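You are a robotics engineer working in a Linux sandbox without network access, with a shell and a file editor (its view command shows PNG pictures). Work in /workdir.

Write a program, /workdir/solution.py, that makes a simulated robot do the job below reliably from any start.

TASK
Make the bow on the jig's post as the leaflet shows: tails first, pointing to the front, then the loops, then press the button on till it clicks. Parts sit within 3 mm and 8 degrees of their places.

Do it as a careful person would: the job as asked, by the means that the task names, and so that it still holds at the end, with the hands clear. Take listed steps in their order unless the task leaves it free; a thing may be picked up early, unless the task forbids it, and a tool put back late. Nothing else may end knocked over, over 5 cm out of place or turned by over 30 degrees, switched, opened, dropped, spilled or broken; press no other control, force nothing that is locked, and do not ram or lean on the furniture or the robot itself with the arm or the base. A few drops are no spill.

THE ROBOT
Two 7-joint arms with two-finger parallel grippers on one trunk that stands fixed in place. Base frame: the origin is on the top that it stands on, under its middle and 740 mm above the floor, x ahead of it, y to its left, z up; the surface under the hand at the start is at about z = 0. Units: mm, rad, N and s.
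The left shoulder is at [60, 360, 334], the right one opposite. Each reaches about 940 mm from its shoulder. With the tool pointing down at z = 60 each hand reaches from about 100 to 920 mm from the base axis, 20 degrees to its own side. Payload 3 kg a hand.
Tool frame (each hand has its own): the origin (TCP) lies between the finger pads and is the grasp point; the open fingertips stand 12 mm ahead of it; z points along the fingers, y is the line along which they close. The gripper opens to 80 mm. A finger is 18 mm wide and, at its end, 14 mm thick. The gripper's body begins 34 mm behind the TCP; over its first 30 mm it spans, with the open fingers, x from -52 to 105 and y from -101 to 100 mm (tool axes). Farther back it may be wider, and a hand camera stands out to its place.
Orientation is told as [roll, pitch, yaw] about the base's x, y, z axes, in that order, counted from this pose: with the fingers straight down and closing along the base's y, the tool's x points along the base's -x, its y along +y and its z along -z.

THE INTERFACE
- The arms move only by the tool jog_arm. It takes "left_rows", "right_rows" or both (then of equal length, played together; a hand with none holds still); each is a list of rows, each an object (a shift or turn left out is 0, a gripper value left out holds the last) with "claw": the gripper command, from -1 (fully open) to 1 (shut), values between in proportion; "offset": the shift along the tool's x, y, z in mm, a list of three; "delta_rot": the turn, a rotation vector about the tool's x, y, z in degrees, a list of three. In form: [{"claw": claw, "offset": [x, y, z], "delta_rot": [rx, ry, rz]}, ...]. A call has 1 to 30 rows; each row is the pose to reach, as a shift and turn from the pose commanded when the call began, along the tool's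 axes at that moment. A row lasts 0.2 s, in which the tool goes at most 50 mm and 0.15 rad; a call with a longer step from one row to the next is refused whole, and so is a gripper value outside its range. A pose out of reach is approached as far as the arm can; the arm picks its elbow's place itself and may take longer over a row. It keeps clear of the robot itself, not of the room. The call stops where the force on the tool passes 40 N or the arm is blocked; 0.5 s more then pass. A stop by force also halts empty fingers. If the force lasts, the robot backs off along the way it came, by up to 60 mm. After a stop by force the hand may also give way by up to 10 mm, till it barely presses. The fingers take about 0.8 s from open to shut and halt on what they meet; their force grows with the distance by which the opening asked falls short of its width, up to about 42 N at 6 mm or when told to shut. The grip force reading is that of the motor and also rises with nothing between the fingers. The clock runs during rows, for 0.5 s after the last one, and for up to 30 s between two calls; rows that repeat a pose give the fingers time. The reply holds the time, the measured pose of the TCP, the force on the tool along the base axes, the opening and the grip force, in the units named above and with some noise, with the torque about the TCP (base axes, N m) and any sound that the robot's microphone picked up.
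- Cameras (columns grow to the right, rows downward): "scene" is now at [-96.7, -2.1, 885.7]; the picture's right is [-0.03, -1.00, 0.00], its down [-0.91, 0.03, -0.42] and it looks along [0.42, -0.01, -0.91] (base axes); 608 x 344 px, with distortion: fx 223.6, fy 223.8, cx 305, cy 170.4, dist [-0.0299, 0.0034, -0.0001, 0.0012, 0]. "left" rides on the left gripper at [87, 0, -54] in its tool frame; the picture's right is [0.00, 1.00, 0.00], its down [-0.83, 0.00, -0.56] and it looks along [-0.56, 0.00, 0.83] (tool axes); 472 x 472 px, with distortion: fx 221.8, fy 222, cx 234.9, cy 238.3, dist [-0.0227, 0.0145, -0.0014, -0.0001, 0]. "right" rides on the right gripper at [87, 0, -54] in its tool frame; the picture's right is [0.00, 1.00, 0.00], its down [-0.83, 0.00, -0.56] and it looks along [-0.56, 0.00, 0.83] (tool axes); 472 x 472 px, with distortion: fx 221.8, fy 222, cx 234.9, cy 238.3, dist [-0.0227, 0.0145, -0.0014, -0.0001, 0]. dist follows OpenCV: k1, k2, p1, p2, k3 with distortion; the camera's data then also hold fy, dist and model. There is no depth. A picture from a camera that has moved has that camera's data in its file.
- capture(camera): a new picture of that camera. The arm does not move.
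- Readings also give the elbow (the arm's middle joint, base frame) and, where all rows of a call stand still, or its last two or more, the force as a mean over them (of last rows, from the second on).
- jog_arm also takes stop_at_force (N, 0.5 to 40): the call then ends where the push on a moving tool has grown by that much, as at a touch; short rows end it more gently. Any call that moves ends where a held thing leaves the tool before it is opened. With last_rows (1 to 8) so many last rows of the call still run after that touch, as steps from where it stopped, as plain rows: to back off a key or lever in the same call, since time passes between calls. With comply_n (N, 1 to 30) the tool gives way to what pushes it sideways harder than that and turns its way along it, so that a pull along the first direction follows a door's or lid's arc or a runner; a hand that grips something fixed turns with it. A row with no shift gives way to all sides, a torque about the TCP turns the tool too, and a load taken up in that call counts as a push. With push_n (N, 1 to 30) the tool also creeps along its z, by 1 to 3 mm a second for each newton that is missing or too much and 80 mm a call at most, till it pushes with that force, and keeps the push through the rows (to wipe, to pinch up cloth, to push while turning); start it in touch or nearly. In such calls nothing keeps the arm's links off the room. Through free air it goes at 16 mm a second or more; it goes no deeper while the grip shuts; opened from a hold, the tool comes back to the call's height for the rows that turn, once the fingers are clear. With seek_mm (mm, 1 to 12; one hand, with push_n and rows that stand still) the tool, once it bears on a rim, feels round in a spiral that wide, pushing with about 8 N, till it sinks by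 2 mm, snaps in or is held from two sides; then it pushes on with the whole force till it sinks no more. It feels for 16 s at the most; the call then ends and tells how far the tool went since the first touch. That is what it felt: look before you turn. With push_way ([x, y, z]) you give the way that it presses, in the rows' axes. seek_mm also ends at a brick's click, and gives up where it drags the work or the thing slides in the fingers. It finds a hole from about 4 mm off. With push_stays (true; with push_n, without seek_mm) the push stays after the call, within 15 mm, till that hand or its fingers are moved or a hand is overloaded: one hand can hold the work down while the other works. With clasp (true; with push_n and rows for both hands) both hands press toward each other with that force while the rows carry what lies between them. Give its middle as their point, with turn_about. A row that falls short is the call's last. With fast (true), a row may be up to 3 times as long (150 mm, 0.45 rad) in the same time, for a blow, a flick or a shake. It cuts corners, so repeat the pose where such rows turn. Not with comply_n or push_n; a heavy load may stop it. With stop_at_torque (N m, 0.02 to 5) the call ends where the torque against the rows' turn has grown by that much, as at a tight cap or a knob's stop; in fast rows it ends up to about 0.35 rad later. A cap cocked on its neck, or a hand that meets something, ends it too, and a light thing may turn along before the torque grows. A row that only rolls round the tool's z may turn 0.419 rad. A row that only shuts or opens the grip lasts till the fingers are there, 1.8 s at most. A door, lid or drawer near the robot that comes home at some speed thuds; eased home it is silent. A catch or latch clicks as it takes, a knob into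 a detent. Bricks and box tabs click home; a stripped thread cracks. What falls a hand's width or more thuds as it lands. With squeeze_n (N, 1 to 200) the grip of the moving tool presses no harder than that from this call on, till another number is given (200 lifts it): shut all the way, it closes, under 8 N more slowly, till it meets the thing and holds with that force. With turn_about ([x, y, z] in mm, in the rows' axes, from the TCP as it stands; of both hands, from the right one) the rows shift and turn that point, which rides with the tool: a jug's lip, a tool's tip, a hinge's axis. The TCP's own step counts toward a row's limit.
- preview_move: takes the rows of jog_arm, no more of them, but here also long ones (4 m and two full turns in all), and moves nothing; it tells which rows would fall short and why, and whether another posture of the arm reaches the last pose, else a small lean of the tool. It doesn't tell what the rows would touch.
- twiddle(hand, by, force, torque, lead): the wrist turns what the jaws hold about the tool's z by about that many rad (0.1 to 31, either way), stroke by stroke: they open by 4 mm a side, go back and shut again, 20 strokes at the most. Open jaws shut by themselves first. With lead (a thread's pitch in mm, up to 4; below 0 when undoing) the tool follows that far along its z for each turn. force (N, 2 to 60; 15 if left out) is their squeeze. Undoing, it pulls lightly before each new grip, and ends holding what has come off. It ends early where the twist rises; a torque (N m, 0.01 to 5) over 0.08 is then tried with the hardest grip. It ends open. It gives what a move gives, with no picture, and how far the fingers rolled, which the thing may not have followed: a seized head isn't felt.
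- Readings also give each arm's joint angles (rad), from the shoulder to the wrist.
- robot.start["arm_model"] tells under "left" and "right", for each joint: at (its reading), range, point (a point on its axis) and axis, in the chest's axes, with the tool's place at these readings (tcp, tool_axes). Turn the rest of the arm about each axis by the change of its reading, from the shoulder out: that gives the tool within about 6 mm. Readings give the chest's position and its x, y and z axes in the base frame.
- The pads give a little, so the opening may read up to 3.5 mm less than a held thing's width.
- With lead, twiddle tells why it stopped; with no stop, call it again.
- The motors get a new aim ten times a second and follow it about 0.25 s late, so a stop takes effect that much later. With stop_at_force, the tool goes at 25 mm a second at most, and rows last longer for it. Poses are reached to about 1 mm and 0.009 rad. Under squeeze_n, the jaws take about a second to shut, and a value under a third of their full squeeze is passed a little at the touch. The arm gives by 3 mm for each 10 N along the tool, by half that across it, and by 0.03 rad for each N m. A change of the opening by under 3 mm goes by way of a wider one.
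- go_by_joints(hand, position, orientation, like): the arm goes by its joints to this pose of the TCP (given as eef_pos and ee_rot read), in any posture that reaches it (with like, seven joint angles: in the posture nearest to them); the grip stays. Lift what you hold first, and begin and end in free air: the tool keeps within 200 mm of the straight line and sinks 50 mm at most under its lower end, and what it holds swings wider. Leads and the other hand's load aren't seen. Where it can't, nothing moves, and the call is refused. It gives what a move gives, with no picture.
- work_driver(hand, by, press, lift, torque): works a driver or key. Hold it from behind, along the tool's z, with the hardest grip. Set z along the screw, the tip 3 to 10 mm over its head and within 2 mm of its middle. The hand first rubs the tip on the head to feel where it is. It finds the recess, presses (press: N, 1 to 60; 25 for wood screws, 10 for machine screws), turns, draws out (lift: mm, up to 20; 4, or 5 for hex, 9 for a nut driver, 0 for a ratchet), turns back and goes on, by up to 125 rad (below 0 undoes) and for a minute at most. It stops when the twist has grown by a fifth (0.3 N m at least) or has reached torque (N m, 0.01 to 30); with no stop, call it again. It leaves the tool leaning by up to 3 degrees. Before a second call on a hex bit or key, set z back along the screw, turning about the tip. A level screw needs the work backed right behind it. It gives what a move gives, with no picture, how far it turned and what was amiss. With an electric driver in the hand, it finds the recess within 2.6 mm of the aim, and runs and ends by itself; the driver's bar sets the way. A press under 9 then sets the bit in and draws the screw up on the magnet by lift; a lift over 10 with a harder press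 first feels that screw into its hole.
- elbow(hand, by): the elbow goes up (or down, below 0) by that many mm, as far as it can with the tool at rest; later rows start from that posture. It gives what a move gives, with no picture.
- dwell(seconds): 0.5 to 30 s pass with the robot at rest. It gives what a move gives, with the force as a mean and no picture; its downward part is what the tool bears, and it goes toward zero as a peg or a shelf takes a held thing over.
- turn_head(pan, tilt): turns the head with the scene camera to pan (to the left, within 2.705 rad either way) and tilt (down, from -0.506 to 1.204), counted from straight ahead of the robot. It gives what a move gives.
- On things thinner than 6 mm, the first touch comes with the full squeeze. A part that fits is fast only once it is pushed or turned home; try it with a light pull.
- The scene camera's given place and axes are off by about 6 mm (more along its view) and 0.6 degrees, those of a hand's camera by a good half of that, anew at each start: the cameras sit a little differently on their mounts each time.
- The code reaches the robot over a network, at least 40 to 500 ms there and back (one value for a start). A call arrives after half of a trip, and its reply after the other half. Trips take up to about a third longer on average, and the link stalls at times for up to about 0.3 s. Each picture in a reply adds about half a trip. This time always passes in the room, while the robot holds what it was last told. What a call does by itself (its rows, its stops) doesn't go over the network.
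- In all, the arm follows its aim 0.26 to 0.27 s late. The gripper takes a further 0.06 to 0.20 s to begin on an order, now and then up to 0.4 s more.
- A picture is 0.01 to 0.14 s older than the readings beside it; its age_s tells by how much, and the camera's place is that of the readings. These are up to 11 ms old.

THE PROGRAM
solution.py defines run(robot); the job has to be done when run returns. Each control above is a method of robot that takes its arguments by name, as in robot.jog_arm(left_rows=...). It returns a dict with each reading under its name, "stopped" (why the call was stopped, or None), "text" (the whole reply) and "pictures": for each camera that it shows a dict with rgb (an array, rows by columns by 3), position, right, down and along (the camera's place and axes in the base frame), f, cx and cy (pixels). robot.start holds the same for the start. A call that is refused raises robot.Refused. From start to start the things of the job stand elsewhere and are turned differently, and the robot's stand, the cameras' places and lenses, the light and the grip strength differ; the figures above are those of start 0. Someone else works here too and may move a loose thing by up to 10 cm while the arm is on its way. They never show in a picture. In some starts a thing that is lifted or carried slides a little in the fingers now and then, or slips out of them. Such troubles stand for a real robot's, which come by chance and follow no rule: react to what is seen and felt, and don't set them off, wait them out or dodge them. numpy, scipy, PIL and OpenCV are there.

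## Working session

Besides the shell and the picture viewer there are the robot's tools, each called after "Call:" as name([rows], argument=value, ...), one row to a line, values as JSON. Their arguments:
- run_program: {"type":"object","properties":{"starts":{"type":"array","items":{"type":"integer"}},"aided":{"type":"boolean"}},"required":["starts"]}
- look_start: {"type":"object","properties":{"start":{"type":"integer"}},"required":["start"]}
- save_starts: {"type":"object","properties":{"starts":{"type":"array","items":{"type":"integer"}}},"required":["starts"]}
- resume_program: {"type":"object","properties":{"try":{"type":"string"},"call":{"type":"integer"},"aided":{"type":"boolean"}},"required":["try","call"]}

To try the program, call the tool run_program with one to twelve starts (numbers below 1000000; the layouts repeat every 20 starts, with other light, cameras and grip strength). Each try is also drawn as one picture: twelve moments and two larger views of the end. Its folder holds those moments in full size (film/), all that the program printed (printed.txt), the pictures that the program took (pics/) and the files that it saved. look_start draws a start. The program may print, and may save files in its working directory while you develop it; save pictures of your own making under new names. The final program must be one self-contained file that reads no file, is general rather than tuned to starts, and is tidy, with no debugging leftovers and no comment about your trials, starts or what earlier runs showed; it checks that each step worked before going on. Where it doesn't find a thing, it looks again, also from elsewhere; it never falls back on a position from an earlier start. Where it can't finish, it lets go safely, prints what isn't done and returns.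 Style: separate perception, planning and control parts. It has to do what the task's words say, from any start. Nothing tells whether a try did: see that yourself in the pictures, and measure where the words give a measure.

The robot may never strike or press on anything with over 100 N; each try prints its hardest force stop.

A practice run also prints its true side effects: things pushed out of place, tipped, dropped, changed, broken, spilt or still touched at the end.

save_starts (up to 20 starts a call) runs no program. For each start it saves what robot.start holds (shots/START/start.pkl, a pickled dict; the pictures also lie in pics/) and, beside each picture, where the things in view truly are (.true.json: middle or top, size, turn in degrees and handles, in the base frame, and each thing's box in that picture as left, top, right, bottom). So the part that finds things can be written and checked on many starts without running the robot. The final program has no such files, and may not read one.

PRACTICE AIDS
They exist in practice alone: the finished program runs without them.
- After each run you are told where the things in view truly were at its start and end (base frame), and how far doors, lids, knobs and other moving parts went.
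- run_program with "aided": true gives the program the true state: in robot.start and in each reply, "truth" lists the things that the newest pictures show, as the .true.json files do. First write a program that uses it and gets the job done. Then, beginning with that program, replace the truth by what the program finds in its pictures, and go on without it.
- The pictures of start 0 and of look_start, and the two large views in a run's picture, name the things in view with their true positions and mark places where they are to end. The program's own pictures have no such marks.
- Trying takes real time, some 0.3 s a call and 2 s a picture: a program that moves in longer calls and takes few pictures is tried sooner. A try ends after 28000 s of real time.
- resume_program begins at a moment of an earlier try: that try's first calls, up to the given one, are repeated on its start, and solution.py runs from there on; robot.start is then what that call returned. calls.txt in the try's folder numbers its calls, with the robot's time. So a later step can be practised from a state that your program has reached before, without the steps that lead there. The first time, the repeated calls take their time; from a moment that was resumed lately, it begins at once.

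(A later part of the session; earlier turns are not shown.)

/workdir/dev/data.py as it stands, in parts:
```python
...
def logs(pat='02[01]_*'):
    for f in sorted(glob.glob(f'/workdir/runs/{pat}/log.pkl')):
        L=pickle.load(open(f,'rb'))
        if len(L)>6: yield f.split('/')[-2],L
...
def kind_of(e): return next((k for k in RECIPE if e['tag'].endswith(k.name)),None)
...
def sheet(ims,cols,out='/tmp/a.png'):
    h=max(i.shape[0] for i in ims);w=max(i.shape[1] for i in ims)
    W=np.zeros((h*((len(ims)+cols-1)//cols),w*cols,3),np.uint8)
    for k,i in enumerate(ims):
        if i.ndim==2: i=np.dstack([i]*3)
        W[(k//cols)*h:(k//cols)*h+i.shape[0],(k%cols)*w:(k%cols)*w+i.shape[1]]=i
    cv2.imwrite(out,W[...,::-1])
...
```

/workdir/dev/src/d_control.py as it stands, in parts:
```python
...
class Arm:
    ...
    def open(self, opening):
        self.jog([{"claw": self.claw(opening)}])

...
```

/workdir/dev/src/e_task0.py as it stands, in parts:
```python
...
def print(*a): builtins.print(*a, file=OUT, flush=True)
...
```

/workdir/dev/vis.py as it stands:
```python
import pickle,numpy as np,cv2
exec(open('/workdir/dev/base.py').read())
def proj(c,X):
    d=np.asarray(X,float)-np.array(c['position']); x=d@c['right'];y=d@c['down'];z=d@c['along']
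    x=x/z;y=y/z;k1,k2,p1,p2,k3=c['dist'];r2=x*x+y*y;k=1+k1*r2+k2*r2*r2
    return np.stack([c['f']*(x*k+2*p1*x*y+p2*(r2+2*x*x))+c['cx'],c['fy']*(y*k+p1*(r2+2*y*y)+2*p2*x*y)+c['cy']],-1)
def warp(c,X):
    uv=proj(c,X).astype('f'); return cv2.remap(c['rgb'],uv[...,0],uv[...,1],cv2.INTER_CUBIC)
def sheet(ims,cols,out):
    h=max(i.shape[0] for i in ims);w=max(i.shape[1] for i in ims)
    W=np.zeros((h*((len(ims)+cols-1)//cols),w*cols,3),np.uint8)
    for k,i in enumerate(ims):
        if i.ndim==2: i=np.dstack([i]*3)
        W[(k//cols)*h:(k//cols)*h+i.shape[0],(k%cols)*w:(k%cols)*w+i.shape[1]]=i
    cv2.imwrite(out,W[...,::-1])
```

```bash
cd /workdir/dev/src; cat c_plan.py
```

```text
# ======================================================================================
# Planning
# ======================================================================================

HOVER = 55.0            # height above a grasp from which the hand looks and goes down
POST_GAP = 9.0          # gap between the post's top and a part held over it
TRAVEL_FLOOR = 52.0     # whatever travels stays above any part that lies on the table
BASE_GUARD = 106.0      # the robot keeps its hands this far from the arms' base axes
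UPPER_ARM, FOREARM, WRIST_OFFSET, FOREARM_KINK = 326.6, 392.8, 88.0, 0.2117
FOREARM_BALLS = np.vstack([grid([-76, -25, 25, 76], [0]), grid([-62, 62], [70, 140]), grid([-30, 30], [210])])
BALL = np.array([unit(way) for way in grid(*[(-1, 0, 1)] * 3) if way.any() and way[2] < 1])
EASY_COST, HARD_COST = 45.0, 75.0
ROBOT_COLUMNS = [Column(SHOULDERS["left"], 80, 2000), Column(SHOULDERS["right"], 80, 2000),
                 Column(np.zeros(3), 60, 2000)]


@dataclass(frozen=True)
class Grasp:
    """A way to hold a part: on its hub, or across one of its bands to shift it.

    A grasp of no width is the shut fingers set beside the hub, to slide the part along.
    """

    twist: float            # the hand's yaw less the part's heading
    lean: float
    anchor: tuple           # the point between the fingertips, in the part's frame
    width: float
    cost: float

    @property
    def on_hub(self):
        return self.anchor[:2] == (0, 0)

    @property
    def opening(self):
        return self.width + 14 if self.width else 0.0

    @property
    def release(self):
        return self.width + 7

    def pose(self, side, part):
        """The hand's pose when it holds the part so; the pads' lowest edge is at the anchor."""
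        offset = 6 * float(np.clip(self.lean / 30, -1, 1))
        rise = (9 - abs(offset)) * math.sin(math.radians(abs(self.lean)))
        place = part.to_world(np.array(self.anchor, float)) + (0, 0, rise)
        pose = Pose.putting(np.array([-offset, 0, 12]), place, part.heading + self.twist, self.lean)
        return wound(side, pose)


@dataclass(frozen=True, eq=False)
class Plan:
    """Take the part with this hand and grasp, and bring it to the goal."""

    side: str
    grasp: Grasp
    part: Part
    goal: Part
    onto_post: bool
    cost: float


@lru_cache(maxsize=None)
def grasps_for(kind):
    """Every grasp worth trying. Leaning lets the palm pass the post and shows the eyelet."""
    if kind is BUTTON:
        return [Grasp(twist, lean, (0, 0, 11), 24, 0.3 * abs(lean - 15))
                for twist in (0, 180) for lean in (-15, 0, 15, 30)]
    best_lean = 40 if kind is TAILS else 25
    grasps = [Grasp(flip + turn, lean, (0, 0, 2), 22, 0.5 * abs(turn) + 0.5 * abs(lean - best_lean))
              for flip in (0, 180) for turn in (0, 10, -10, 20, -20, 30, -30, 45, -45)
              for lean in (-12, 0, 10, 18, 25, 30, 35, 40, 45)]
    for band, flip, lean in itertools.product(kind.bands, (0, 180), (0, 25, 35, 45)):
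        x, y, _ = about_z(band) @ (0.74 * kind.reach, 0, 0)
        grasps.append(Grasp(band + flip, lean, (x, y, 2), 2 * kind.half_width, 45 + 0.2 * lean))
    return grasps


class Posture:
    """How an arm stands when its hand is in that pose and its elbow is up."""

    def __init__(self, side, pose):
        tool, arm = pose.axes, pose.wrist - SHOULDERS[side]
        self.fingers, self.forearm = tool[:, 2], unit(at_height(arm, 0))
        for _ in range(3):
            self.offset = unit(self.forearm - (self.forearm @ self.fingers) * self.fingers)
            joint = arm - WRIST_OFFSET * self.offset
            self.stretch, outwards = math.hypot(*joint), unit(at_height(joint, 0))
            cosine = (FOREARM ** 2 + self.stretch ** 2 - UPPER_ARM ** 2) / (2 * FOREARM * self.stretch)
            pitch = math.asin(joint[2] / self.stretch) - math.acos(min(1.0, cosine)) - FOREARM_KINK
            self.forearm = at_height(outwards * math.cos(pitch), math.sin(pitch))
        below = at_height(outwards * math.sin(pitch), -math.cos(pitch))
        self.joint = SHOULDERS[side] + joint
        self.bend = math.degrees(math.atan2(self.fingers @ below, self.fingers @ self.forearm))
        rough = pose.yaw - heading_of(arm)
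        exact = -heading_of((-self.offset @ tool[:, 0], self.offset @ tool[:, 1]))
        self.turn = rough + wrap(exact - rough) + 45 * SIDES[side]

    @property
    def awkwardness(self):
        """Grows as the arm nears the end of a joint's range."""
        stretch, turn = self.stretch, abs(self.turn)
        return (0.3 * max(0, stretch - 610) + 0.5 * max(0, 255 - stretch) + 1.0 * max(0, 225 - stretch)
                + 1.2 * max(0, 15 - self.bend) + 0.03 * turn + 0.8 * max(0, turn - 130))

    @property
    def points(self):
        """Points on the wrist's housing and the forearm, which may bulge to either side."""
        sideways = np.cross(self.fingers, self.offset)
        centres = self.joint + FOREARM_BALLS @ np.array([sideways, -self.forearm])
        return (centres[:, None] + 56 * BALL).reshape(-1, 3)


def wound(side, pose):
    """The same pose, with the yaw that the wrist reaches without passing its stop."""
    turn = Posture(side, pose).turn
    return replace(pose, yaw=pose.yaw + wrap(turn) - turn)


def base_distance(points):
    return min(flat_distance(points, shoulder).min() for shoulder in SHOULDERS.values())


def strain(side, pose):
    """How hard the pose is for that arm; infinite where it is out of reach."""
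    posture = Posture(side, pose)
    if not 170 < posture.stretch < 712 or posture.bend < -25 or abs(posture.turn) > 168:
        return math.inf
    gap = base_distance(pose.to_world(hand_points(OPEN, 30))) - BASE_GUARD
    return posture.awkwardness + 0.8 * max(0, 15 - gap) if gap > 0 else math.inf


def lift_needed(points, obstacles, floor):
    """How far the points must rise to be clear; obstacles are (top function, margin, headroom)."""
    top = np.full(points.shape[:-1], floor)
    for top_of, margin, headroom in obstacles:
        top = np.maximum(top, top_of(points, margin) + headroom)
    return (top - points[..., 2]).max(-1)


def arm_fits(world, side, pose):
    """Whether the wrist and the hand's body keep well clear of the leaflet and the bow."""
    hand = hand_points(OPEN, 18)
    points = np.vstack([Posture(side, pose).points, pose.to_world(hand[hand[:, 2] < -100])])
    obstacles = [(thing.top, 14, 8) for thing in (world.leaflet, world.post, *world.stacked.values())]
    return lift_needed(points, obstacles, 45.0) <= 0


def hand_fits(world, side, grasp, part):
    """Whether the open hand can come down round a part that lies loose."""
    pose = grasp.pose(side, part)
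    obstacles = [(thing.top, 7, 4) for thing in (world.leaflet, world.board, world.post, *world.others(part.kind))]
    obstacles.append((part.bands_top, 0.5, 0.5))
    return arm_fits(world, side, pose) and all(
        lift_needed(pose.to_world(hand_points(opening, 6)), obstacles, 1.0) <= 0
        for opening in ((grasp.opening, grasp.width) if grasp.on_hub else (grasp.opening,)))


def drop_onto_seat(world, side, grasp, goal):
    """How far above its seat the hand has to let the part go."""
    pose = grasp.pose(side, goal)
    if not arm_fits(world, side, pose):
        return math.inf
    obstacles = [(world.post.top, 2.5, 2), (world.leaflet.top, 7, 4)]
    obstacles += [(other.top, 0.5, 0) for other in world.stacked.values() if other.kind is not goal.kind]
    return max(0.0, lift_needed(pose.to_world(hand_points(grasp.release, 6)), obstacles, 0.0))


def ways_to_pick(world, part):
    """Each (cost, side, grasp, part) with which a hand can take the part from where it lies."""
    turned = [part] if part.kind.bands else [replace(part, heading=h) for h in range(0, 180, 15)]
    for side, lying, grasp in itertools.product(SIDES, turned, grasps_for(part.kind)):
        crossing = max(0.0, (world.post.centre[1] - part.base[1]) * SIDES[side])
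        cost = grasp.cost + strain(side, grasp.pose(side, lying)) + 0.1 * crossing
        if cost < math.inf:
            yield cost, side, grasp, lying


class Planner:
    """Finds the plans for one kind of part, best first."""

    def __init__(self, world, kind):
        self.world, self.kind = world, kind
        self.seatings = {}

    def ways_to_seat(self, side, grasp):
        """Each (cost, goal) with which a part held in that grasp can be put on the post."""
        if (side, grasp) not in self.seatings:
            kind, ways = self.kind, []
            usable = grasp.on_hub and (kind is not TAILS or abs(grasp.twist) < 90)
            longest_drop = 2.0 if kind in (TAILS, BUTTON) else 13.0
            for turn in ((0,) if kind is TAILS else (0, 180)) if usable else ():
                goal = self.world.seated(kind, kind.heading + turn)
                cost = strain(side, grasp.pose(side, goal))
                drop = drop_onto_seat(self.world, side, grasp, goal) if cost < math.inf else math.inf
                if drop <= longest_drop:
                    ways.append((cost + 1.5 * drop, self.world.seated(kind, goal.heading, drop)))
            self.seatings[side, grasp] = ways
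        return self.seatings[side, grasp]

    def direct_plans(self, part, dearest=math.inf):
        plans = []
        for cost, side, grasp, lying in ways_to_pick(self.world, part):
            for extra, goal in self.ways_to_seat(side, grasp):
                swing = abs(grasp.pose(side, goal).yaw - grasp.pose(side, lying).yaw)
                plans.append(Plan(side, grasp, lying, goal, True, cost + extra + 0.04 * swing))
        for plan in sorted(plans, key=lambda plan: plan.cost):
            if plan.cost <= dearest and hand_fits(self.world, plan.side, plan.grasp, plan.part):
                yield plan

    def is_free(self, spot, margin):
        """Whether the part could lie there: on the table among the other things, touching none."""
        world, others = self.world, self.world.others(self.kind)
        landmarks = [world.loose[self.kind].base, *SHOULDERS.values(), *(other.base for other in others),
                     *world.leaflet.to_world(grid([0], [-Leaflet.HALF_WIDTH, Leaflet.HALF_WIDTH], [0]))]
        table = cv2.convexHull(np.float32(landmarks)[:, :2].copy())
        if cv2.pointPolygonTest(table, (spot.base[0], spot.base[1]), True) < -50:
            return False
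        obstacles = [(thing.top, margin, 0) for thing in (world.leaflet, world.board, *ROBOT_COLUMNS, *others)]
        return lift_needed(spot.underside(), obstacles, 0.0) <= 0

    def is_handy(self, spot):
        return next(self.direct_plans(spot, EASY_COST), None) is not None

    def free_spots(self, part):
        """Places near the part where it could be put down, the nearest first."""
        shifts = grid(span(-240, 240, 40), span(-240, 240, 40), np.arange(-180, 180, 30) if self.kind.bands else [0])
        for x, y, turn in sorted(shifts, key=lambda shift: math.hypot(*shift[:2]) + 0.4 * abs(shift[2])):
            spot = Part(self.kind, at_height(part.base + (x, y, 0), 0.0), part.heading + turn)
            if base_distance(spot.base) > 220 and self.is_free(spot, 18):
                yield spot

    def shifting_plans(self, part, on_hub):
        """Plans that put the part down where it is easy to take for the post."""
        picks = [(cost, side, grasp, lying) for cost, side, grasp, lying in ways_to_pick(self.world, part)
                 if grasp.on_hub == on_hub and hand_fits(self.world, side, grasp, lying)]
        picks = sorted(picks, key=lambda way: way[0])[:40]
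        for spot in filter(self.is_handy, itertools.islice(self.free_spots(part), 150 if picks else 0)):
            plans = [Plan(side, grasp, lying, goal, False, cost + strain(side, grasp.pose(side, goal)))
                     for cost, side, grasp, lying in picks
                     for goal in [replace(spot, heading=spot.heading + lying.heading - part.heading)]]
            plans = (plan for plan in sorted(plans, key=lambda plan: plan.cost) if plan.cost < HARD_COST + 30
                     and hand_fits(self.world, plan.side, plan.grasp, plan.goal))
            yield from itertools.islice(plans, 2)

    def sliding_plans(self, part):
        """Plans that slide a part out of a corner, with the shut fingers on its hub."""
        for distance in (40, 60, 80) if self.kind.bands else ():
            plans = []
            for way, (flip, lean), side in itertools.product(range(0, 360, 15), ((180, -15), (0, 15)), SIDES):
                x, y, _ = about_z(way) @ (-HUB_RADIUS - 16, 0, 0)
                grasp = Grasp(way + flip, lean, (x, y, 3), 0, 0)
                goal = replace(part, base=part.to_world(about_z(way) @ (distance, 0, 0)))
                cost = sum(strain(side, grasp.pose(side, place)) for place in (part, goal))
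                plans.append(Plan(side, grasp, part, goal, False, cost + 20 * abs(math.cos(math.radians(way)))))
            for plan in sorted((plan for plan in plans if plan.cost < math.inf), key=lambda plan: plan.cost):
                places = [replace(part, base=base) for base in np.linspace(part.base, plan.goal.base, 5)]
                if (all(self.is_free(place, 8) for place in places[1:])
                        and all(hand_fits(self.world, plan.side, plan.grasp, place) for place in places)
                        and self.is_handy(plan.goal)):
                    yield plan

    def plans(self, part):
        return itertools.chain(itertools.islice(self.direct_plans(part, HARD_COST), 12),
                               itertools.islice(self.shifting_plans(part, True), 10),
                               itertools.islice(self.shifting_plans(part, False), 10),
                               itertools.islice(self.sliding_plans(part), 10),
                               itertools.islice(self.direct_plans(part), 24))


class Router:
    """Finds paths from start to goal, up and over whatever is in the way."""

    SHARES = np.linspace(0, 1, 21)
    DETOURS = [np.zeros(3)] + [about_z(way) @ (size, 0, 0) for size in (60, 140) for way in range(0, 360, 45)]
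    TURNING_PHASES = ((0, 1), (0, 0.6), (0.4, 1), (0.3, 0.7))

    def __init__(self, world, side, start, goal, load=None):
        self.side, self.start, self.goal, self.load = side, start, goal, load
        self.hand = hand_points(OPEN, 18)
        self.obstacles = [(thing.top, 14, 12) for thing in (world.post, *world.stacked.values()) if thing]
        self.obstacles += [(world.leaflet.top, 24, 15)] if world.leaflet else []
        self.guard = min(BASE_GUARD + 10, *(base_distance(pose.to_world(self.hand)) for pose in (start, goal)))

    def paths(self):
        """The paths, best first; each is worked out only when its least possible cost comes up."""
        ends = [Posture(self.side, pose).awkwardness for pose in (self.start, self.goal)]
        least = max(self.start.tcp[2], self.goal.tcp[2]) + max(ends)
        straight = self.start.tcp[:2] + self.SHARES[:, None] * (self.goal.tcp - self.start.tcp)[:2]
        queue = []
        for detour, phase, upright in itertools.product(self.DETOURS, self.TURNING_PHASES, (False, True)):
            way = straight + np.sin(np.pi * self.SHARES)[:, None] * detour[:2]
            cost = (0.25 * np.linalg.norm(np.diff(way, axis=0), axis=1).sum() + 10 * (1 - phase[1] + phase[0])
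                    + upright * (5 if self.load is None else 40))
            heapq.heappush(queue, (cost + least, len(queue), (way, phase, upright), None))
        while queue:
            cost, rank, shape, path = heapq.heappop(queue)
            if path is None:
                extra, path = self.lay_out(*shape)
                heapq.heappush(queue, (cost - least + extra, rank, shape, path))
            else:
                yield path

    def choices(self):
        """A few good paths that differ from each other."""
        return itertools.islice(self.paths(), 0, 15, 3)

    def lay_out(self, way, phase, upright):
        """The poses along that way over the table, and what their height and posture cost."""
        turned = np.interp(self.SHARES, phase, (0, 1))
        leaning = np.interp(self.SHARES, (0, 0.25, 0.75, 1), (1, not upright, not upright, 1))
        poses = [Pose(at_height(place, 0), pose.yaw, pose.lean * share) for place, share, pose
                 in zip(way, leaning, (self.start.towards(self.goal, share) for share in turned))]
        points = np.array([pose.to_world(self.hand) for pose in poses])
        cost = 20 * max(0, self.guard - 1 - base_distance(points))
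        need = lift_needed(points, self.obstacles, TRAVEL_FLOOR)
        if self.load is not None:
            points = np.array([pose.to_world(self.load) for pose in poses])
            cost += 20 * max(0, *(column.radius + 15 - flat_distance(points, column.centre).min()
                                  for column in ROBOT_COLUMNS))
            need = np.maximum(need, lift_needed(points, self.obstacles, TRAVEL_FLOOR))
        height = max(self.start.tcp[2], self.goal.tcp[2])
        points = np.array([Posture(self.side, pose.shifted(z=height)).points - (0, 0, height) for pose in poses])
        need = np.maximum(need, lift_needed(points, self.obstacles, TRAVEL_FLOOR))
        need = np.max([need, np.r_[need[1:], 0], np.r_[0, need[:-1]]], axis=0)
        need[0], need[-1] = max(need[0], self.start.tcp[2]), max(need[-1], self.goal.tcp[2])
        heights = np.minimum(np.maximum.accumulate(need), np.maximum.accumulate(need[::-1])[::-1])
        heights = np.max(heights - 400 * np.abs(self.SHARES - self.SHARES[:, None]), axis=1)
        path = [pose.shifted(z=z) for pose, z in zip(poses, heights)] + [self.goal]
        cost += heights.max() + max(Posture(self.side, pose).awkwardness for pose in (self.start, *path[1::2]))
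        return cost, path


def over_goal(world, plan):
    """The pose from which the hand goes straight down to the plan's goal."""
    pose = plan.grasp.pose(plan.side, plan.goal)
    return pose.shifted(z=POST_TOP + POST_GAP - plan.goal.base[2] if plan.onto_post else HOVER)


def errands(world, plan):
    """Ways to carry out a plan from the pose over the part, for asking whether the arm can."""
    grip = plan.grasp.pose(plan.side, plan.part)
    hover, over = grip.shifted(z=HOVER), over_goal(world, plan)
    for carry in Router(world, plan.side, hover, over, grip.to_tool(plan.part.underside())).choices():
        yield [hover, grip, hover, *carry, plan.grasp.pose(plan.side, plan.goal)]


def lookout(side, place, height=340.0):
    """A pose from which the hand's camera sees the table round that place."""
    return wound(side, Pose(at_height(place, height) + (65, 0, 0), 0.0, 20.0))


def parking(side, busy_y):
    """A pose out of the way of the other arm, which works at that y and on its own side of it."""
    sign, shoulder = SIDES[side], SHOULDERS[side]
    sideways = np.clip(sign * (busy_y - shoulder[1]) + 400, -80, 310)
    heading = sign * math.degrees(math.asin(sideways / 380))
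    return Pose(at_height(shoulder + about_z(heading) @ (380, 0, 0), 340.0), heading, 0.0)
```

```bash
cd /workdir/dev/src; cat d_control.py e_task0.py; cat ../data.py
```

```text
# ======================================================================================
# Control
# ======================================================================================

CALL_BUDGET = 1500
HUB_SQUEEZE, BUTTON_SQUEEZE = 25, 200


class GiveUp(Exception):
    """The job can't be finished; the message tells why."""


class Link:
    """The connection to the robot; it keeps the latest readings."""

    def __init__(self, robot):
        self.robot, self.readings, self.calls_left = robot, robot.start, CALL_BUDGET

    def ask(self, control, **arguments):
        self.calls_left -= 1
        if self.calls_left < 0:
            raise GiveUp("it took too many moves")
        return getattr(self.robot, control)(**arguments)

    def act(self, control, **arguments):
        self.readings = self.ask(control, **arguments)
        return self.readings

    def picture(self, camera):
        return self.ask("capture", camera=camera)["pictures"][camera]


class Arm:
    """Moves of one arm, given as poses in the base frame."""

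    def __init__(self, link, side):
        self.link, self.side = link, side
        self.yaw = wound(side, Pose(self.tcp, math.degrees(self.reading("ee_rot")[2]), 0.0)).yaw
        self.heard = ""

    def reading(self, name):
        return self.link.readings[f"{self.side}_{name}"]

    @property
    def tcp(self):
        return np.array(self.reading("eef_pos"), float)

    @property
    def axes(self):
        return Rotation.from_euler("xyz", self.reading("ee_rot")).as_matrix() @ FINGERS_DOWN

    @property
    def opening(self):
        return self.reading("grip_width")

    @property
    def pose(self):
        _, lean, yaw = np.degrees(self.reading("ee_rot"))
        return Pose(self.tcp, self.yaw + wrap(yaw - self.yaw), lean)

    def row(self, pose):
        turn = Rotation.from_matrix(self.axes.T @ pose.axes).as_rotvec(degrees=True)
        return {"offset": ((pose.tcp - self.tcp) @ self.axes).tolist(), "delta_rot": turn.tolist()}

    def jog(self, rows, **options):
        """Play the rows; returns why they were stopped, or None."""
        reply = self.link.act("jog_arm", **{f"{self.side}_rows": rows}, **options)
        self.heard += "".join(line for line in reply["text"].splitlines() if line.startswith("heard"))
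        return reply["stopped"]

    def can_follow(self, poses):
        reply = self.link.ask("preview_move", **{f"{self.side}_rows": [self.row(pose) for pose in poses]})
        return f"{self.side} hand would fall short" not in reply

    def follow(self, poses, step=42.0, opening=None, **options):
        """Go through the poses; returns whether the hand got to the last one."""
        steps = self.even_steps([self.pose, *poses], step)
        for first in range(0, len(steps), 22):
            chunk = steps[first:first + 22]
            rows = [self.row(pose) for pose in chunk]
            if opening is not None:
                rows[0]["claw"] = self.claw(opening)
            stopped = self.jog(rows + rows[-1:], **options)
            self.yaw = min(chunk, key=lambda pose: self.distance_to(pose, 2.0)).yaw
            if stopped or self.distance_to(chunk[-1], 1.5) > 6:
                return False
        return True

    def distance_to(self, pose, mm_per_degree):
        turn = math.degrees(Rotation.from_matrix(self.axes.T @ pose.axes).magnitude())
        return np.linalg.norm(pose.tcp - self.tcp) + mm_per_degree * turn

    @staticmethod
    def even_steps(poses, step):
        """Poses along the path that are near enough to each other for one row each."""
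        lengths = [max(np.linalg.norm(b.tcp - a.tcp) / step, math.hypot(b.yaw - a.yaw, b.lean - a.lean) / 7.4)
                   for a, b in zip(poses, poses[1:])]
        marks = np.r_[0, np.cumsum(np.maximum(lengths, 1e-6))]
        steps = []
        for mark in np.linspace(0, marks[-1], math.ceil(marks[-1]) + 1)[1:]:
            leg = min(np.searchsorted(marks, mark), len(poses) - 1) - 1
            steps.append(poses[leg].towards(poses[leg + 1], (mark - marks[leg]) / (marks[leg + 1] - marks[leg])))
        return steps

    def settle(self, pose):
        """Go to a near pose, and correct what is left over."""
        for _ in range(3):
            if not self.follow([pose], step=20):
                return False
            if self.distance_to(pose, 0.5) < 0.6:
                break
        return True

    def feel_down(self, pose, force, step=4.0, **options):
        """Go down to the pose till something is touched; returns how far above it the hand ended."""
        self.follow([pose], step=step, stop_at_force=force, **options)
        return self.tcp[2] - pose.tcp[2]

    def rise(self, height):
        return self.follow([self.pose.shifted(z=height)], step=20)

    @staticmethod
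    def claw(opening):
        return float(np.clip(1 - 2 * opening / OPEN, -1, 1))

    def open(self, opening):
        self.jog([{"claw": self.claw(opening)}])

    def shut(self, force):
        self.jog([{"claw": 1.0}], squeeze_n=force)

    def raise_elbow(self):
        """Undo the sideways swing that the elbow takes on near the arm's base."""
        if abs(self.reading("joint angles")[2]) > 0.5:
            self.link.act("elbow", hand=self.side, by=300)


import pickle, time
LOG = []
import builtins
OUT = open('trace.txt', 'w')
def print(*a): builtins.print(*a, file=OUT, flush=True)
def say(*a): builtins.print(*a); print(*a)
NAMES = {"banded ribbon tails": TAILS, "snowflake ribbon loops": SNOWFLAKE, "red striped ribbon loops": STRIPED,
         "dotted ribbon loops": DOTTED, "small lime ribbon loops": LIME, "red bow button": BUTTON}
class Spy:
    def __init__(s, robot):
        s.r = robot; s.start = robot.start; s.Refused = robot.Refused; s.T = {}; s.last = robot.start; s.tag = ''; s.note(robot.start)
        for c, p in robot.start['pictures'].items(): LOG.append(dict(tag='start', cam=c, pic=p, read={k: v for k, v in s.last.items() if k not in ('pictures',)}, truth=dict(s.T)))
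    def note(s, r):
        for t in r.get('truth', []): s.T[t['name']] = t
    def __getattr__(s, name):
        def f(**k):
            r = getattr(s.r, name)(**k); s.note(r)
            if 'left_eef_pos' in r: s.last = r
            if name == 'capture':
                LOG.append(dict(tag=s.tag, cam=k['camera'], pic=r['pictures'][k['camera']], read={k: v for k, v in s.last.items() if k not in ('pictures', 'arm_model')}, truth={t['name']: t for t in r.get('truth', [])}, seen=dict(s.T)))
            if name == 'preview_move' and 'every row' not in r['text']: print('      preview:', r['text'].replace('\n', ' ').split('(row')[-1][:120])
            if name != 'preview_move' and r.get('stopped') and 'as much as was asked' not in r['stopped']: print('      STOP', r['stopped'][:150])
            if 'heard' in r['text']: print('      ', [l for l in r['text'].splitlines() if 'heard' in l])
            return r
        return f
    def part(s, kind):
        t = [s.T.get(n) for n, k in NAMES.items() if k is kind][0]
        if t is None: return None
        h = t['yaw'] + (90 if kind is TAILS else 0)
        p = at_height(t['centre'], t['centre'][2] - t['size'][2] / 2) + (about_z(h) @ (56, 0, 0) if kind is TAILS else 0)
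        if p[2] < 3: p[2] = 0
        return Part(kind, p, h)
    def show(s, kind):
        t = [s.T.get(n) for n, k in NAMES.items() if k is kind][0]; p = s.part(kind)
        return f"{np.round(p.base,1)} h {p.heading} tilt {t['tilt']} z {t['foot_top_z']}"

class Job:
    def __init__(self, robot):
        self.spy = robot
        self.link = Link(robot); self.world = World()
        self.arms = {side: Arm(self.link, side) for side in SIDES}
    def snap(self, side, tag):
        self.spy.tag = tag; self.link.picture(side)
    def go(self, arm, pose, load=None, opening=None):
        for attempt in range(3):
            path = next(filter(arm.can_follow, Router(self.world, arm.side, arm.pose, pose, load).choices()), None)
            if path and arm.follow(path, opening=opening): return True
            if load is not None and arm.opening < 12 or 'left the tool' in str(self.link.readings['stopped']): return False
            print('   go failed', 'no path' if path is None else 'on the way', arm.side, arm.tcp, np.round([arm.pose.yaw, arm.pose.lean]), 'wanted', np.round([*pose.tcp, pose.yaw, pose.lean]), arm.reading('joint angles'))
            self.link.act("elbow", hand=arm.side, by=300); print('    elbow ->', arm.reading('joint angles'))
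            if path is None and attempt: break
        return False
    def park(self, arm, y):
        pose = parking(arm.side, y)
        if arm.distance_to(pose, 1) > 40:
            if not self.go(arm, pose, opening=OPEN): print('   park failed')
            q = arm.reading('joint angles'); arm.raise_elbow()
            if abs(q[2]) > .5: print('   elbow', q, '->', arm.reading('joint angles'))
    def survey(self):
        w, T = self.world, self.spy.T
        for side, arm in self.arms.items():
            arm.follow([Pose(at_height(arm.tcp, 340), arm.pose.yaw, 0)])
        for side, arm in self.arms.items():
            arm.follow([parking(side, 200 * SIDES[side])])
        self.snap('scene', 'clear')
        p = at_height(T['green bow back']['centre'], 0)
        w.post = Column(p, POST_RADIUS, POST_TOP); w.board = Board(p - (25, 0, 0), 0)
        t = T['bow leaflet']; w.leaflet = Leaflet(at_height(t['centre'], 0) - about_z(t['yaw'] + 90) @ (96, 0, 0), t['yaw'] + 90)
        for side, arm in self.arms.items():
            arm.follow([Pose(at_height(arm.tcp, 340), arm.pose.yaw, 0), lookout(side, p + (20, 290 * SIDES[side], 0))])
        for side in SIDES: self.snap(side, 'survey')
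        self.snap('scene', 'survey')
        for k in RECIPE: w.loose[k] = self.spy.part(k)
        for side, other in (('right', 'left'), ('left', 'right')):
            arm = self.arms[side]; self.park(self.arms[other], p[1])
            for turn in (-45, 45):
                self.go(arm, wound(side, Pose(at_height(p, 122), turn - 30 * SIDES[side], 10))); self.snap(side, 'post')
    def approach(self, kind, tried):
        w = self.world; part = w.loose[kind]; t = time.process_time()
        for plan in Planner(w, kind).plans(part):
            arm = self.arms[plan.side]; other = self.arms['left' if plan.side == 'right' else 'right']
            g = plan.grasp; hover = g.pose(arm.side, plan.part).shifted(z=HOVER)
            if (plan.side, g, plan.onto_post) in tried: continue
            ys = (w.post.centre[1], part.base[1])
            self.park(other, min(ys) if plan.side == 'left' else max(ys))
            print(f'   plan {plan.side} twist {g.twist} lean {g.lean} anchor {np.round(g.anchor)} post {plan.onto_post} goal {np.round(plan.goal.base,1)} {plan.goal.heading:.0f} cost {plan.cost:.0f} cpu {time.process_time()-t:.1f}')
            if not self.go(arm, hover, opening=OPEN): tried.add((plan.side, g, plan.onto_post)); continue
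            self.snap(arm.side, 'hover ' + kind.name)
            seen = w.loose[kind] = self.spy.part(kind)
            if np.linalg.norm(seen.base - part.base) > 8 or (kind.bands and abs(wrap(seen.heading - part.heading)) > 5): print('   MOVED'); return None
            if not g.width or any(map(arm.can_follow, errands(w, plan))): return plan
        raise GiveUp('no plan')
    def add(self, kind):
        w = self.world; tried = set()
        for attempt in range(8):
            part = w.loose[kind]; print(kind.name, np.round(part.base), part.heading)
            plan = self.approach(kind, tried)
            if plan is None: continue
            arm = self.arms[plan.side]; g = plan.grasp; seen = w.loose[kind]
            part = seen if kind.bands else replace(seen, heading=plan.part.heading)
            grip = g.pose(arm.side, part)
            arm.follow([grip.shifted(z=30)], step=10, opening=g.opening); arm.settle(grip.shifted(z=22))
            left = arm.feel_down(grip, 4)
            print(f'   down: {left:.1f} above', np.round(arm.tcp - grip.tcp, 1), arm.reading('joint angles'))
            if not g.width:
                arm.follow([grip.shifted(*(plan.goal.base - plan.part.base) * 1.12)], step=4, stop_at_force=8); print('   pushed', arm.tcp, self.spy.show(kind))
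                arm.follow([arm.pose.shifted(*(plan.goal.base - plan.part.base) * -.1)]); arm.rise(HOVER); self.snap(arm.side, 'put ' + kind.name); w.loose[kind] = self.spy.part(kind); continue
            arm.shut(BUTTON_SQUEEZE if kind is BUTTON else HUB_SQUEEZE); self.snap(arm.side, 'shut ' + kind.name)
            print('   shut', arm.opening, self.spy.show(kind))
            if abs(arm.opening - g.width) > 5:
                arm.open(g.opening); arm.rise(HOVER); w.loose[kind] = self.spy.part(kind); continue
            now = self.spy.part(kind); held = arm.pose; hub = held.to_tool(now.base)
            twist = g.twist - (wrap(now.heading - part.heading) + part.heading + g.twist - held.yaw + 180) % 360 + 180 if kind.bands else g.twist
            load = held.to_tool(now.underside())
            aim = lambda: wound(arm.side, Pose.putting(hub, plan.goal.base, plan.goal.heading + twist, held.lean))
            lift = POST_TOP + POST_GAP - plan.goal.base[2] if plan.onto_post else HOVER
            arm.rise(HOVER)
            ok = arm.opening > g.width - 6 and self.go(arm, aim().shifted(z=lift), load)
            self.snap(arm.side, 'over ' + kind.name); print('   over', arm.opening, self.spy.show(kind), 'slid', np.round(arm.pose.to_tool(self.spy.part(kind).base) - hub, 1), arm.reading('joint angles'))
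            if arm.opening < g.width - 6:
                at = arm.tcp; print('   LOST'); self.go(arm, lookout(arm.side, self.spy.part(kind).base, 250), opening=OPEN); self.snap(arm.side, 'lost ' + kind.name); print('   ', self.spy.show(kind))
                say('SLIP', kind.name[:5], 'at', np.round(at), '->', self.spy.show(kind))
                self.go(arm, wound(arm.side, Pose(at_height(self.spy.part(kind).base, 190), 50 * SIDES[arm.side] * -1, 20))); self.snap(arm.side, 'lost2 ' + kind.name)
                w.loose[kind] = self.spy.part(kind)
                if [self.spy.T[n]['tilt'] for n, k in NAMES.items() if k is kind][0] > 25: raise GiveUp('fallen over')
                if w.loose[kind].base[2] > 0: raise GiveUp('askew')
                continue
            if not ok: raise GiveUp('carry failed')
            if plan.onto_post:
                h2 = arm.pose.to_tool(self.spy.part(kind).base)
                if np.linalg.norm(h2 - hub) > 2: hub = h2; print('   SLID')
                hub = hub * (1, 0, 1)
                arm.settle(aim().shifted(z=lift - 3))
                left = arm.feel_down(aim(), 3.5 if kind is BUTTON else 6, 3)
                print(f'   on post: {left:.1f} above', self.spy.show(kind))
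                if left > 4:
                    left = arm.feel_down(aim(), 10, 2, comply_n=2); print(f'   comply: {left:.1f} above', self.spy.show(kind))
                if kind is BUTTON:
                    for f in (12, 20):
                        if 'snap' in arm.heard: break
                        print('   press', arm.feel_down(arm.pose.shifted(z=-8), f, 1.5), self.spy.show(kind))
            else:
                print('   put down', arm.feel_down(aim().shifted(z=-1), 4))
            arm.open(g.release); arm.follow([arm.pose.shifted(z=max(20, 105 - plan.goal.base[2]) if plan.onto_post else HOVER)], step=8)
            arm.follow([arm.pose.shifted(z=15)], opening=OPEN)
            self.snap(arm.side, ('seated ' if plan.onto_post else 'put ') + kind.name); print('   released', self.spy.show(kind))
            if plan.onto_post:
                w.stacked[kind] = w.seated(kind); del w.loose[kind]
                if abs(arm.reading('joint angles')[2]) > 1.5: self.park(arm, w.post.centre[1])
                return
            w.loose[kind] = self.spy.part(kind)
        raise GiveUp('attempts')

def run(robot):
    spy = Spy(robot); job = Job(spy)
    try:
        job.survey()
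        for kind in RECIPE: job.add(kind)
        say('DONE', [int(wrap(spy.part(k).heading - k.heading, k.period)) for k in RECIPE[:5]])
    except GiveUp as e:
        say('GAVE UP', e)
    finally:
        pickle.dump(LOG, open('log.pkl', 'wb'))
import pickle, glob, sys, re, time, json
SRC='/workdir/dev/src/'
for f in ('a_model.py','b_perception.py','c_plan.py'):
    try: exec(compile(open(SRC+f).read(),f,'exec'))
    except FileNotFoundError: pass
NAMES = {"banded ribbon tails": TAILS, "snowflake ribbon loops": SNOWFLAKE, "red striped ribbon loops": STRIPED,
         "dotted ribbon loops": DOTTED, "small lime ribbon loops": LIME, "red bow button": BUTTON}
def logs(pat='02[01]_*'):
    for f in sorted(glob.glob(f'/workdir/runs/{pat}/log.pkl')):
        L=pickle.load(open(f,'rb'))
        if len(L)>6: yield f.split('/')[-2],L
def truth(e,kind):
    T=e['truth']; t=[T.get(n) for n,k in NAMES.items() if k is kind][0]
    if t is None: return None
    h=t['yaw']+(90 if kind is TAILS else 0)
    p=at_height(t['centre'],t['centre'][2]-t['size'][2]/2)+(about_z(h)@(56,0,0) if kind is TAILS else 0)
    if p[2]<3: p[2]=0
    return Part(kind,p,h)
def tilt(e,kind): return [e['truth'].get(n) for n,k in NAMES.items() if k is kind][0]['tilt']
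def kind_of(e): return next((k for k in RECIPE if e['tag'].endswith(k.name)),None)
def pose_of(e):
    c=e['cam'];R=e['read']; _,lean,yaw=np.degrees(R[c+'_ee_rot']); return Pose(np.array(R[c+'_eef_pos']),yaw,lean)
def sheet(ims,cols,out='/tmp/a.png'):
    h=max(i.shape[0] for i in ims);w=max(i.shape[1] for i in ims)
    W=np.zeros((h*((len(ims)+cols-1)//cols),w*cols,3),np.uint8)
    for k,i in enumerate(ims):
        if i.ndim==2: i=np.dstack([i]*3)
        W[(k//cols)*h:(k//cols)*h+i.shape[0],(k%cols)*w:(k%cols)*w+i.shape[1]]=i
    cv2.imwrite(out,W[...,::-1])
np.set_printoptions(precision=2,suppress=True,linewidth=200)
def tool_of(e): return Rotation.from_euler('xyz',e['read'][e['cam']+'_ee_rot']).as_matrix()@FINGERS_DOWN
def view_of(e,mount=None):
    c=e['cam']
    if c=='scene': return View(e['pic'])
    return View(e['pic'],np.array(e['read'][c+'_eef_pos'],float),tool_of(e),CAMERA_MOUNT if mount is None else mount,e['read'][c+'_grip_width'])
def draw(im,uv,col=(0,255,255),sc=1,off=(0,0)):
    for p in uv.reshape(-1,2):
        if np.all(np.abs(p)<3000): cv2.circle(im,tuple(np.round(((p-off+.5)*sc-.5)*16).astype(int)),12,col,-1,cv2.LINE_AA,4)
```

```bash
cd /workdir/dev; cat logsheet.py; cat > /tmp/v.py <<'E'
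exec(open('/workdir/dev/data.py').read())
for name,L in logs('021_start30'):
    print([(e['tag'],e['cam']) for e in L])
    ims=[e['pic']['rgb'] for e in L if e['tag'] in('survey','post') or (e['tag']=='start' and e['cam']=='scene')]
    sheet(ims,3)
E
python /tmp/v.py
```

```text
import sys,pickle,numpy as np,cv2
exec(open('/workdir/dev/vis.py').read())
out,cols,sc,pat=sys.argv[1],int(sys.argv[2]),float(sys.argv[3]),sys.argv[4]
import re
ims=[]
for r in sys.argv[5:]:
    for e in pickle.load(open(f'/workdir/runs/{r}/log.pkl','rb')):
        if re.search(pat,e['tag']+' '+e['cam']):
            im=cv2.resize(np.ascontiguousarray(e['pic']['rgb']),None,fx=sc,fy=sc,interpolation=cv2.INTER_AREA if sc<1 else cv2.INTER_CUBIC)
            cv2.putText(im,r[4:]+' '+e['tag'][:14]+' '+e['cam'][0],(2,12),0,.4,(0,255,255),1); ims.append(im)
sheet(ims,cols,out)
[('start', 'scene'), ('start', 'right'), ('start', 'left'), ('clear', 'scene'), ('survey', 'left'), ('survey', 'right'), ('survey', 'scene'), ('post', 'right'), ('post', 'right'), ('post', 'left'), ('post', 'left'), ('hover tails', 'left'), ('shut tails', 'left'), ('over tails', 'left'), ('seated tails', 'left'), ('hover snowflake loops', 'left'), ('hover snowflake loops', 'left'), ('shut snowflake loops', 'left'), ('over snowflake loops', 'left'), ('seated snowflake loops', 'left'), ('hover striped loops', 'right'), ('shut striped loops', 'right'), ('over striped loops', 'right'), ('seated striped loops', 'right'), ('hover dotted loops', 'right'), ('shut dotted loops', 'right'), ('over dotted loops', 'right'), ('seated dotted loops', 'right'), ('hover lime loops', 'right'), ('shut lime loops', 'right'), ('over lime loops', 'right'), ('seated lime loops', 'right'), ('hover button', 'right'), ('shut button', 'right'), ('over button',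 'right'), ('seated button', 'right')]
```

View /tmp/a.png

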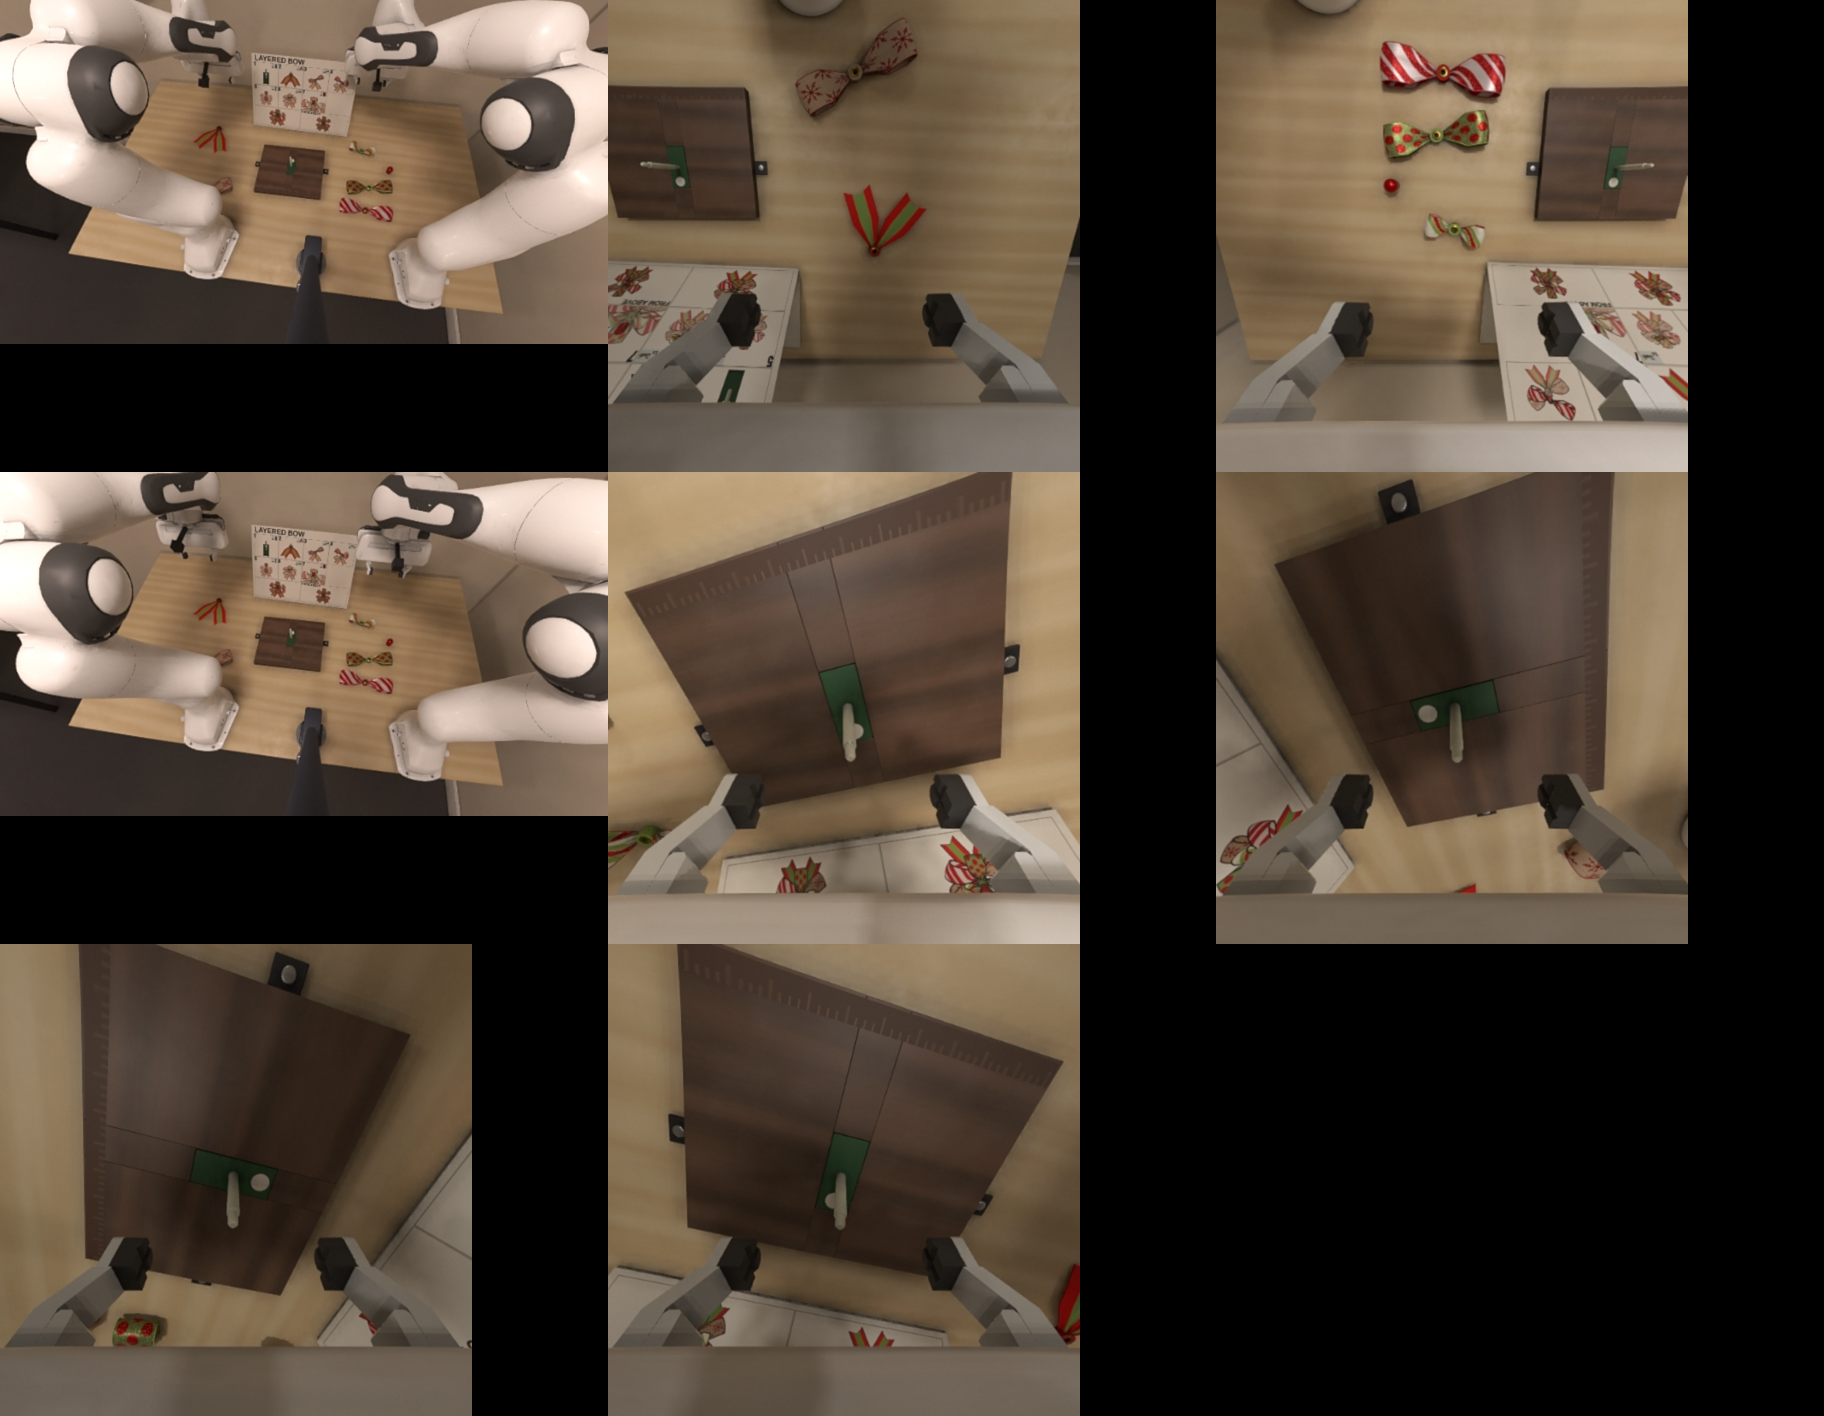

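```bash
cd /workdir/dev; cat > /tmp/v.py <<'E'
exec(open('/workdir/dev/data.py').read())
for name,L in logs('021_start30'):
    ims=[e['pic']['rgb'][40:400] for e in L if kind_of(e)]
    del ims[4]
    sheet(ims,4)
E
python /tmp/v.py
```

```text
(no output)
```

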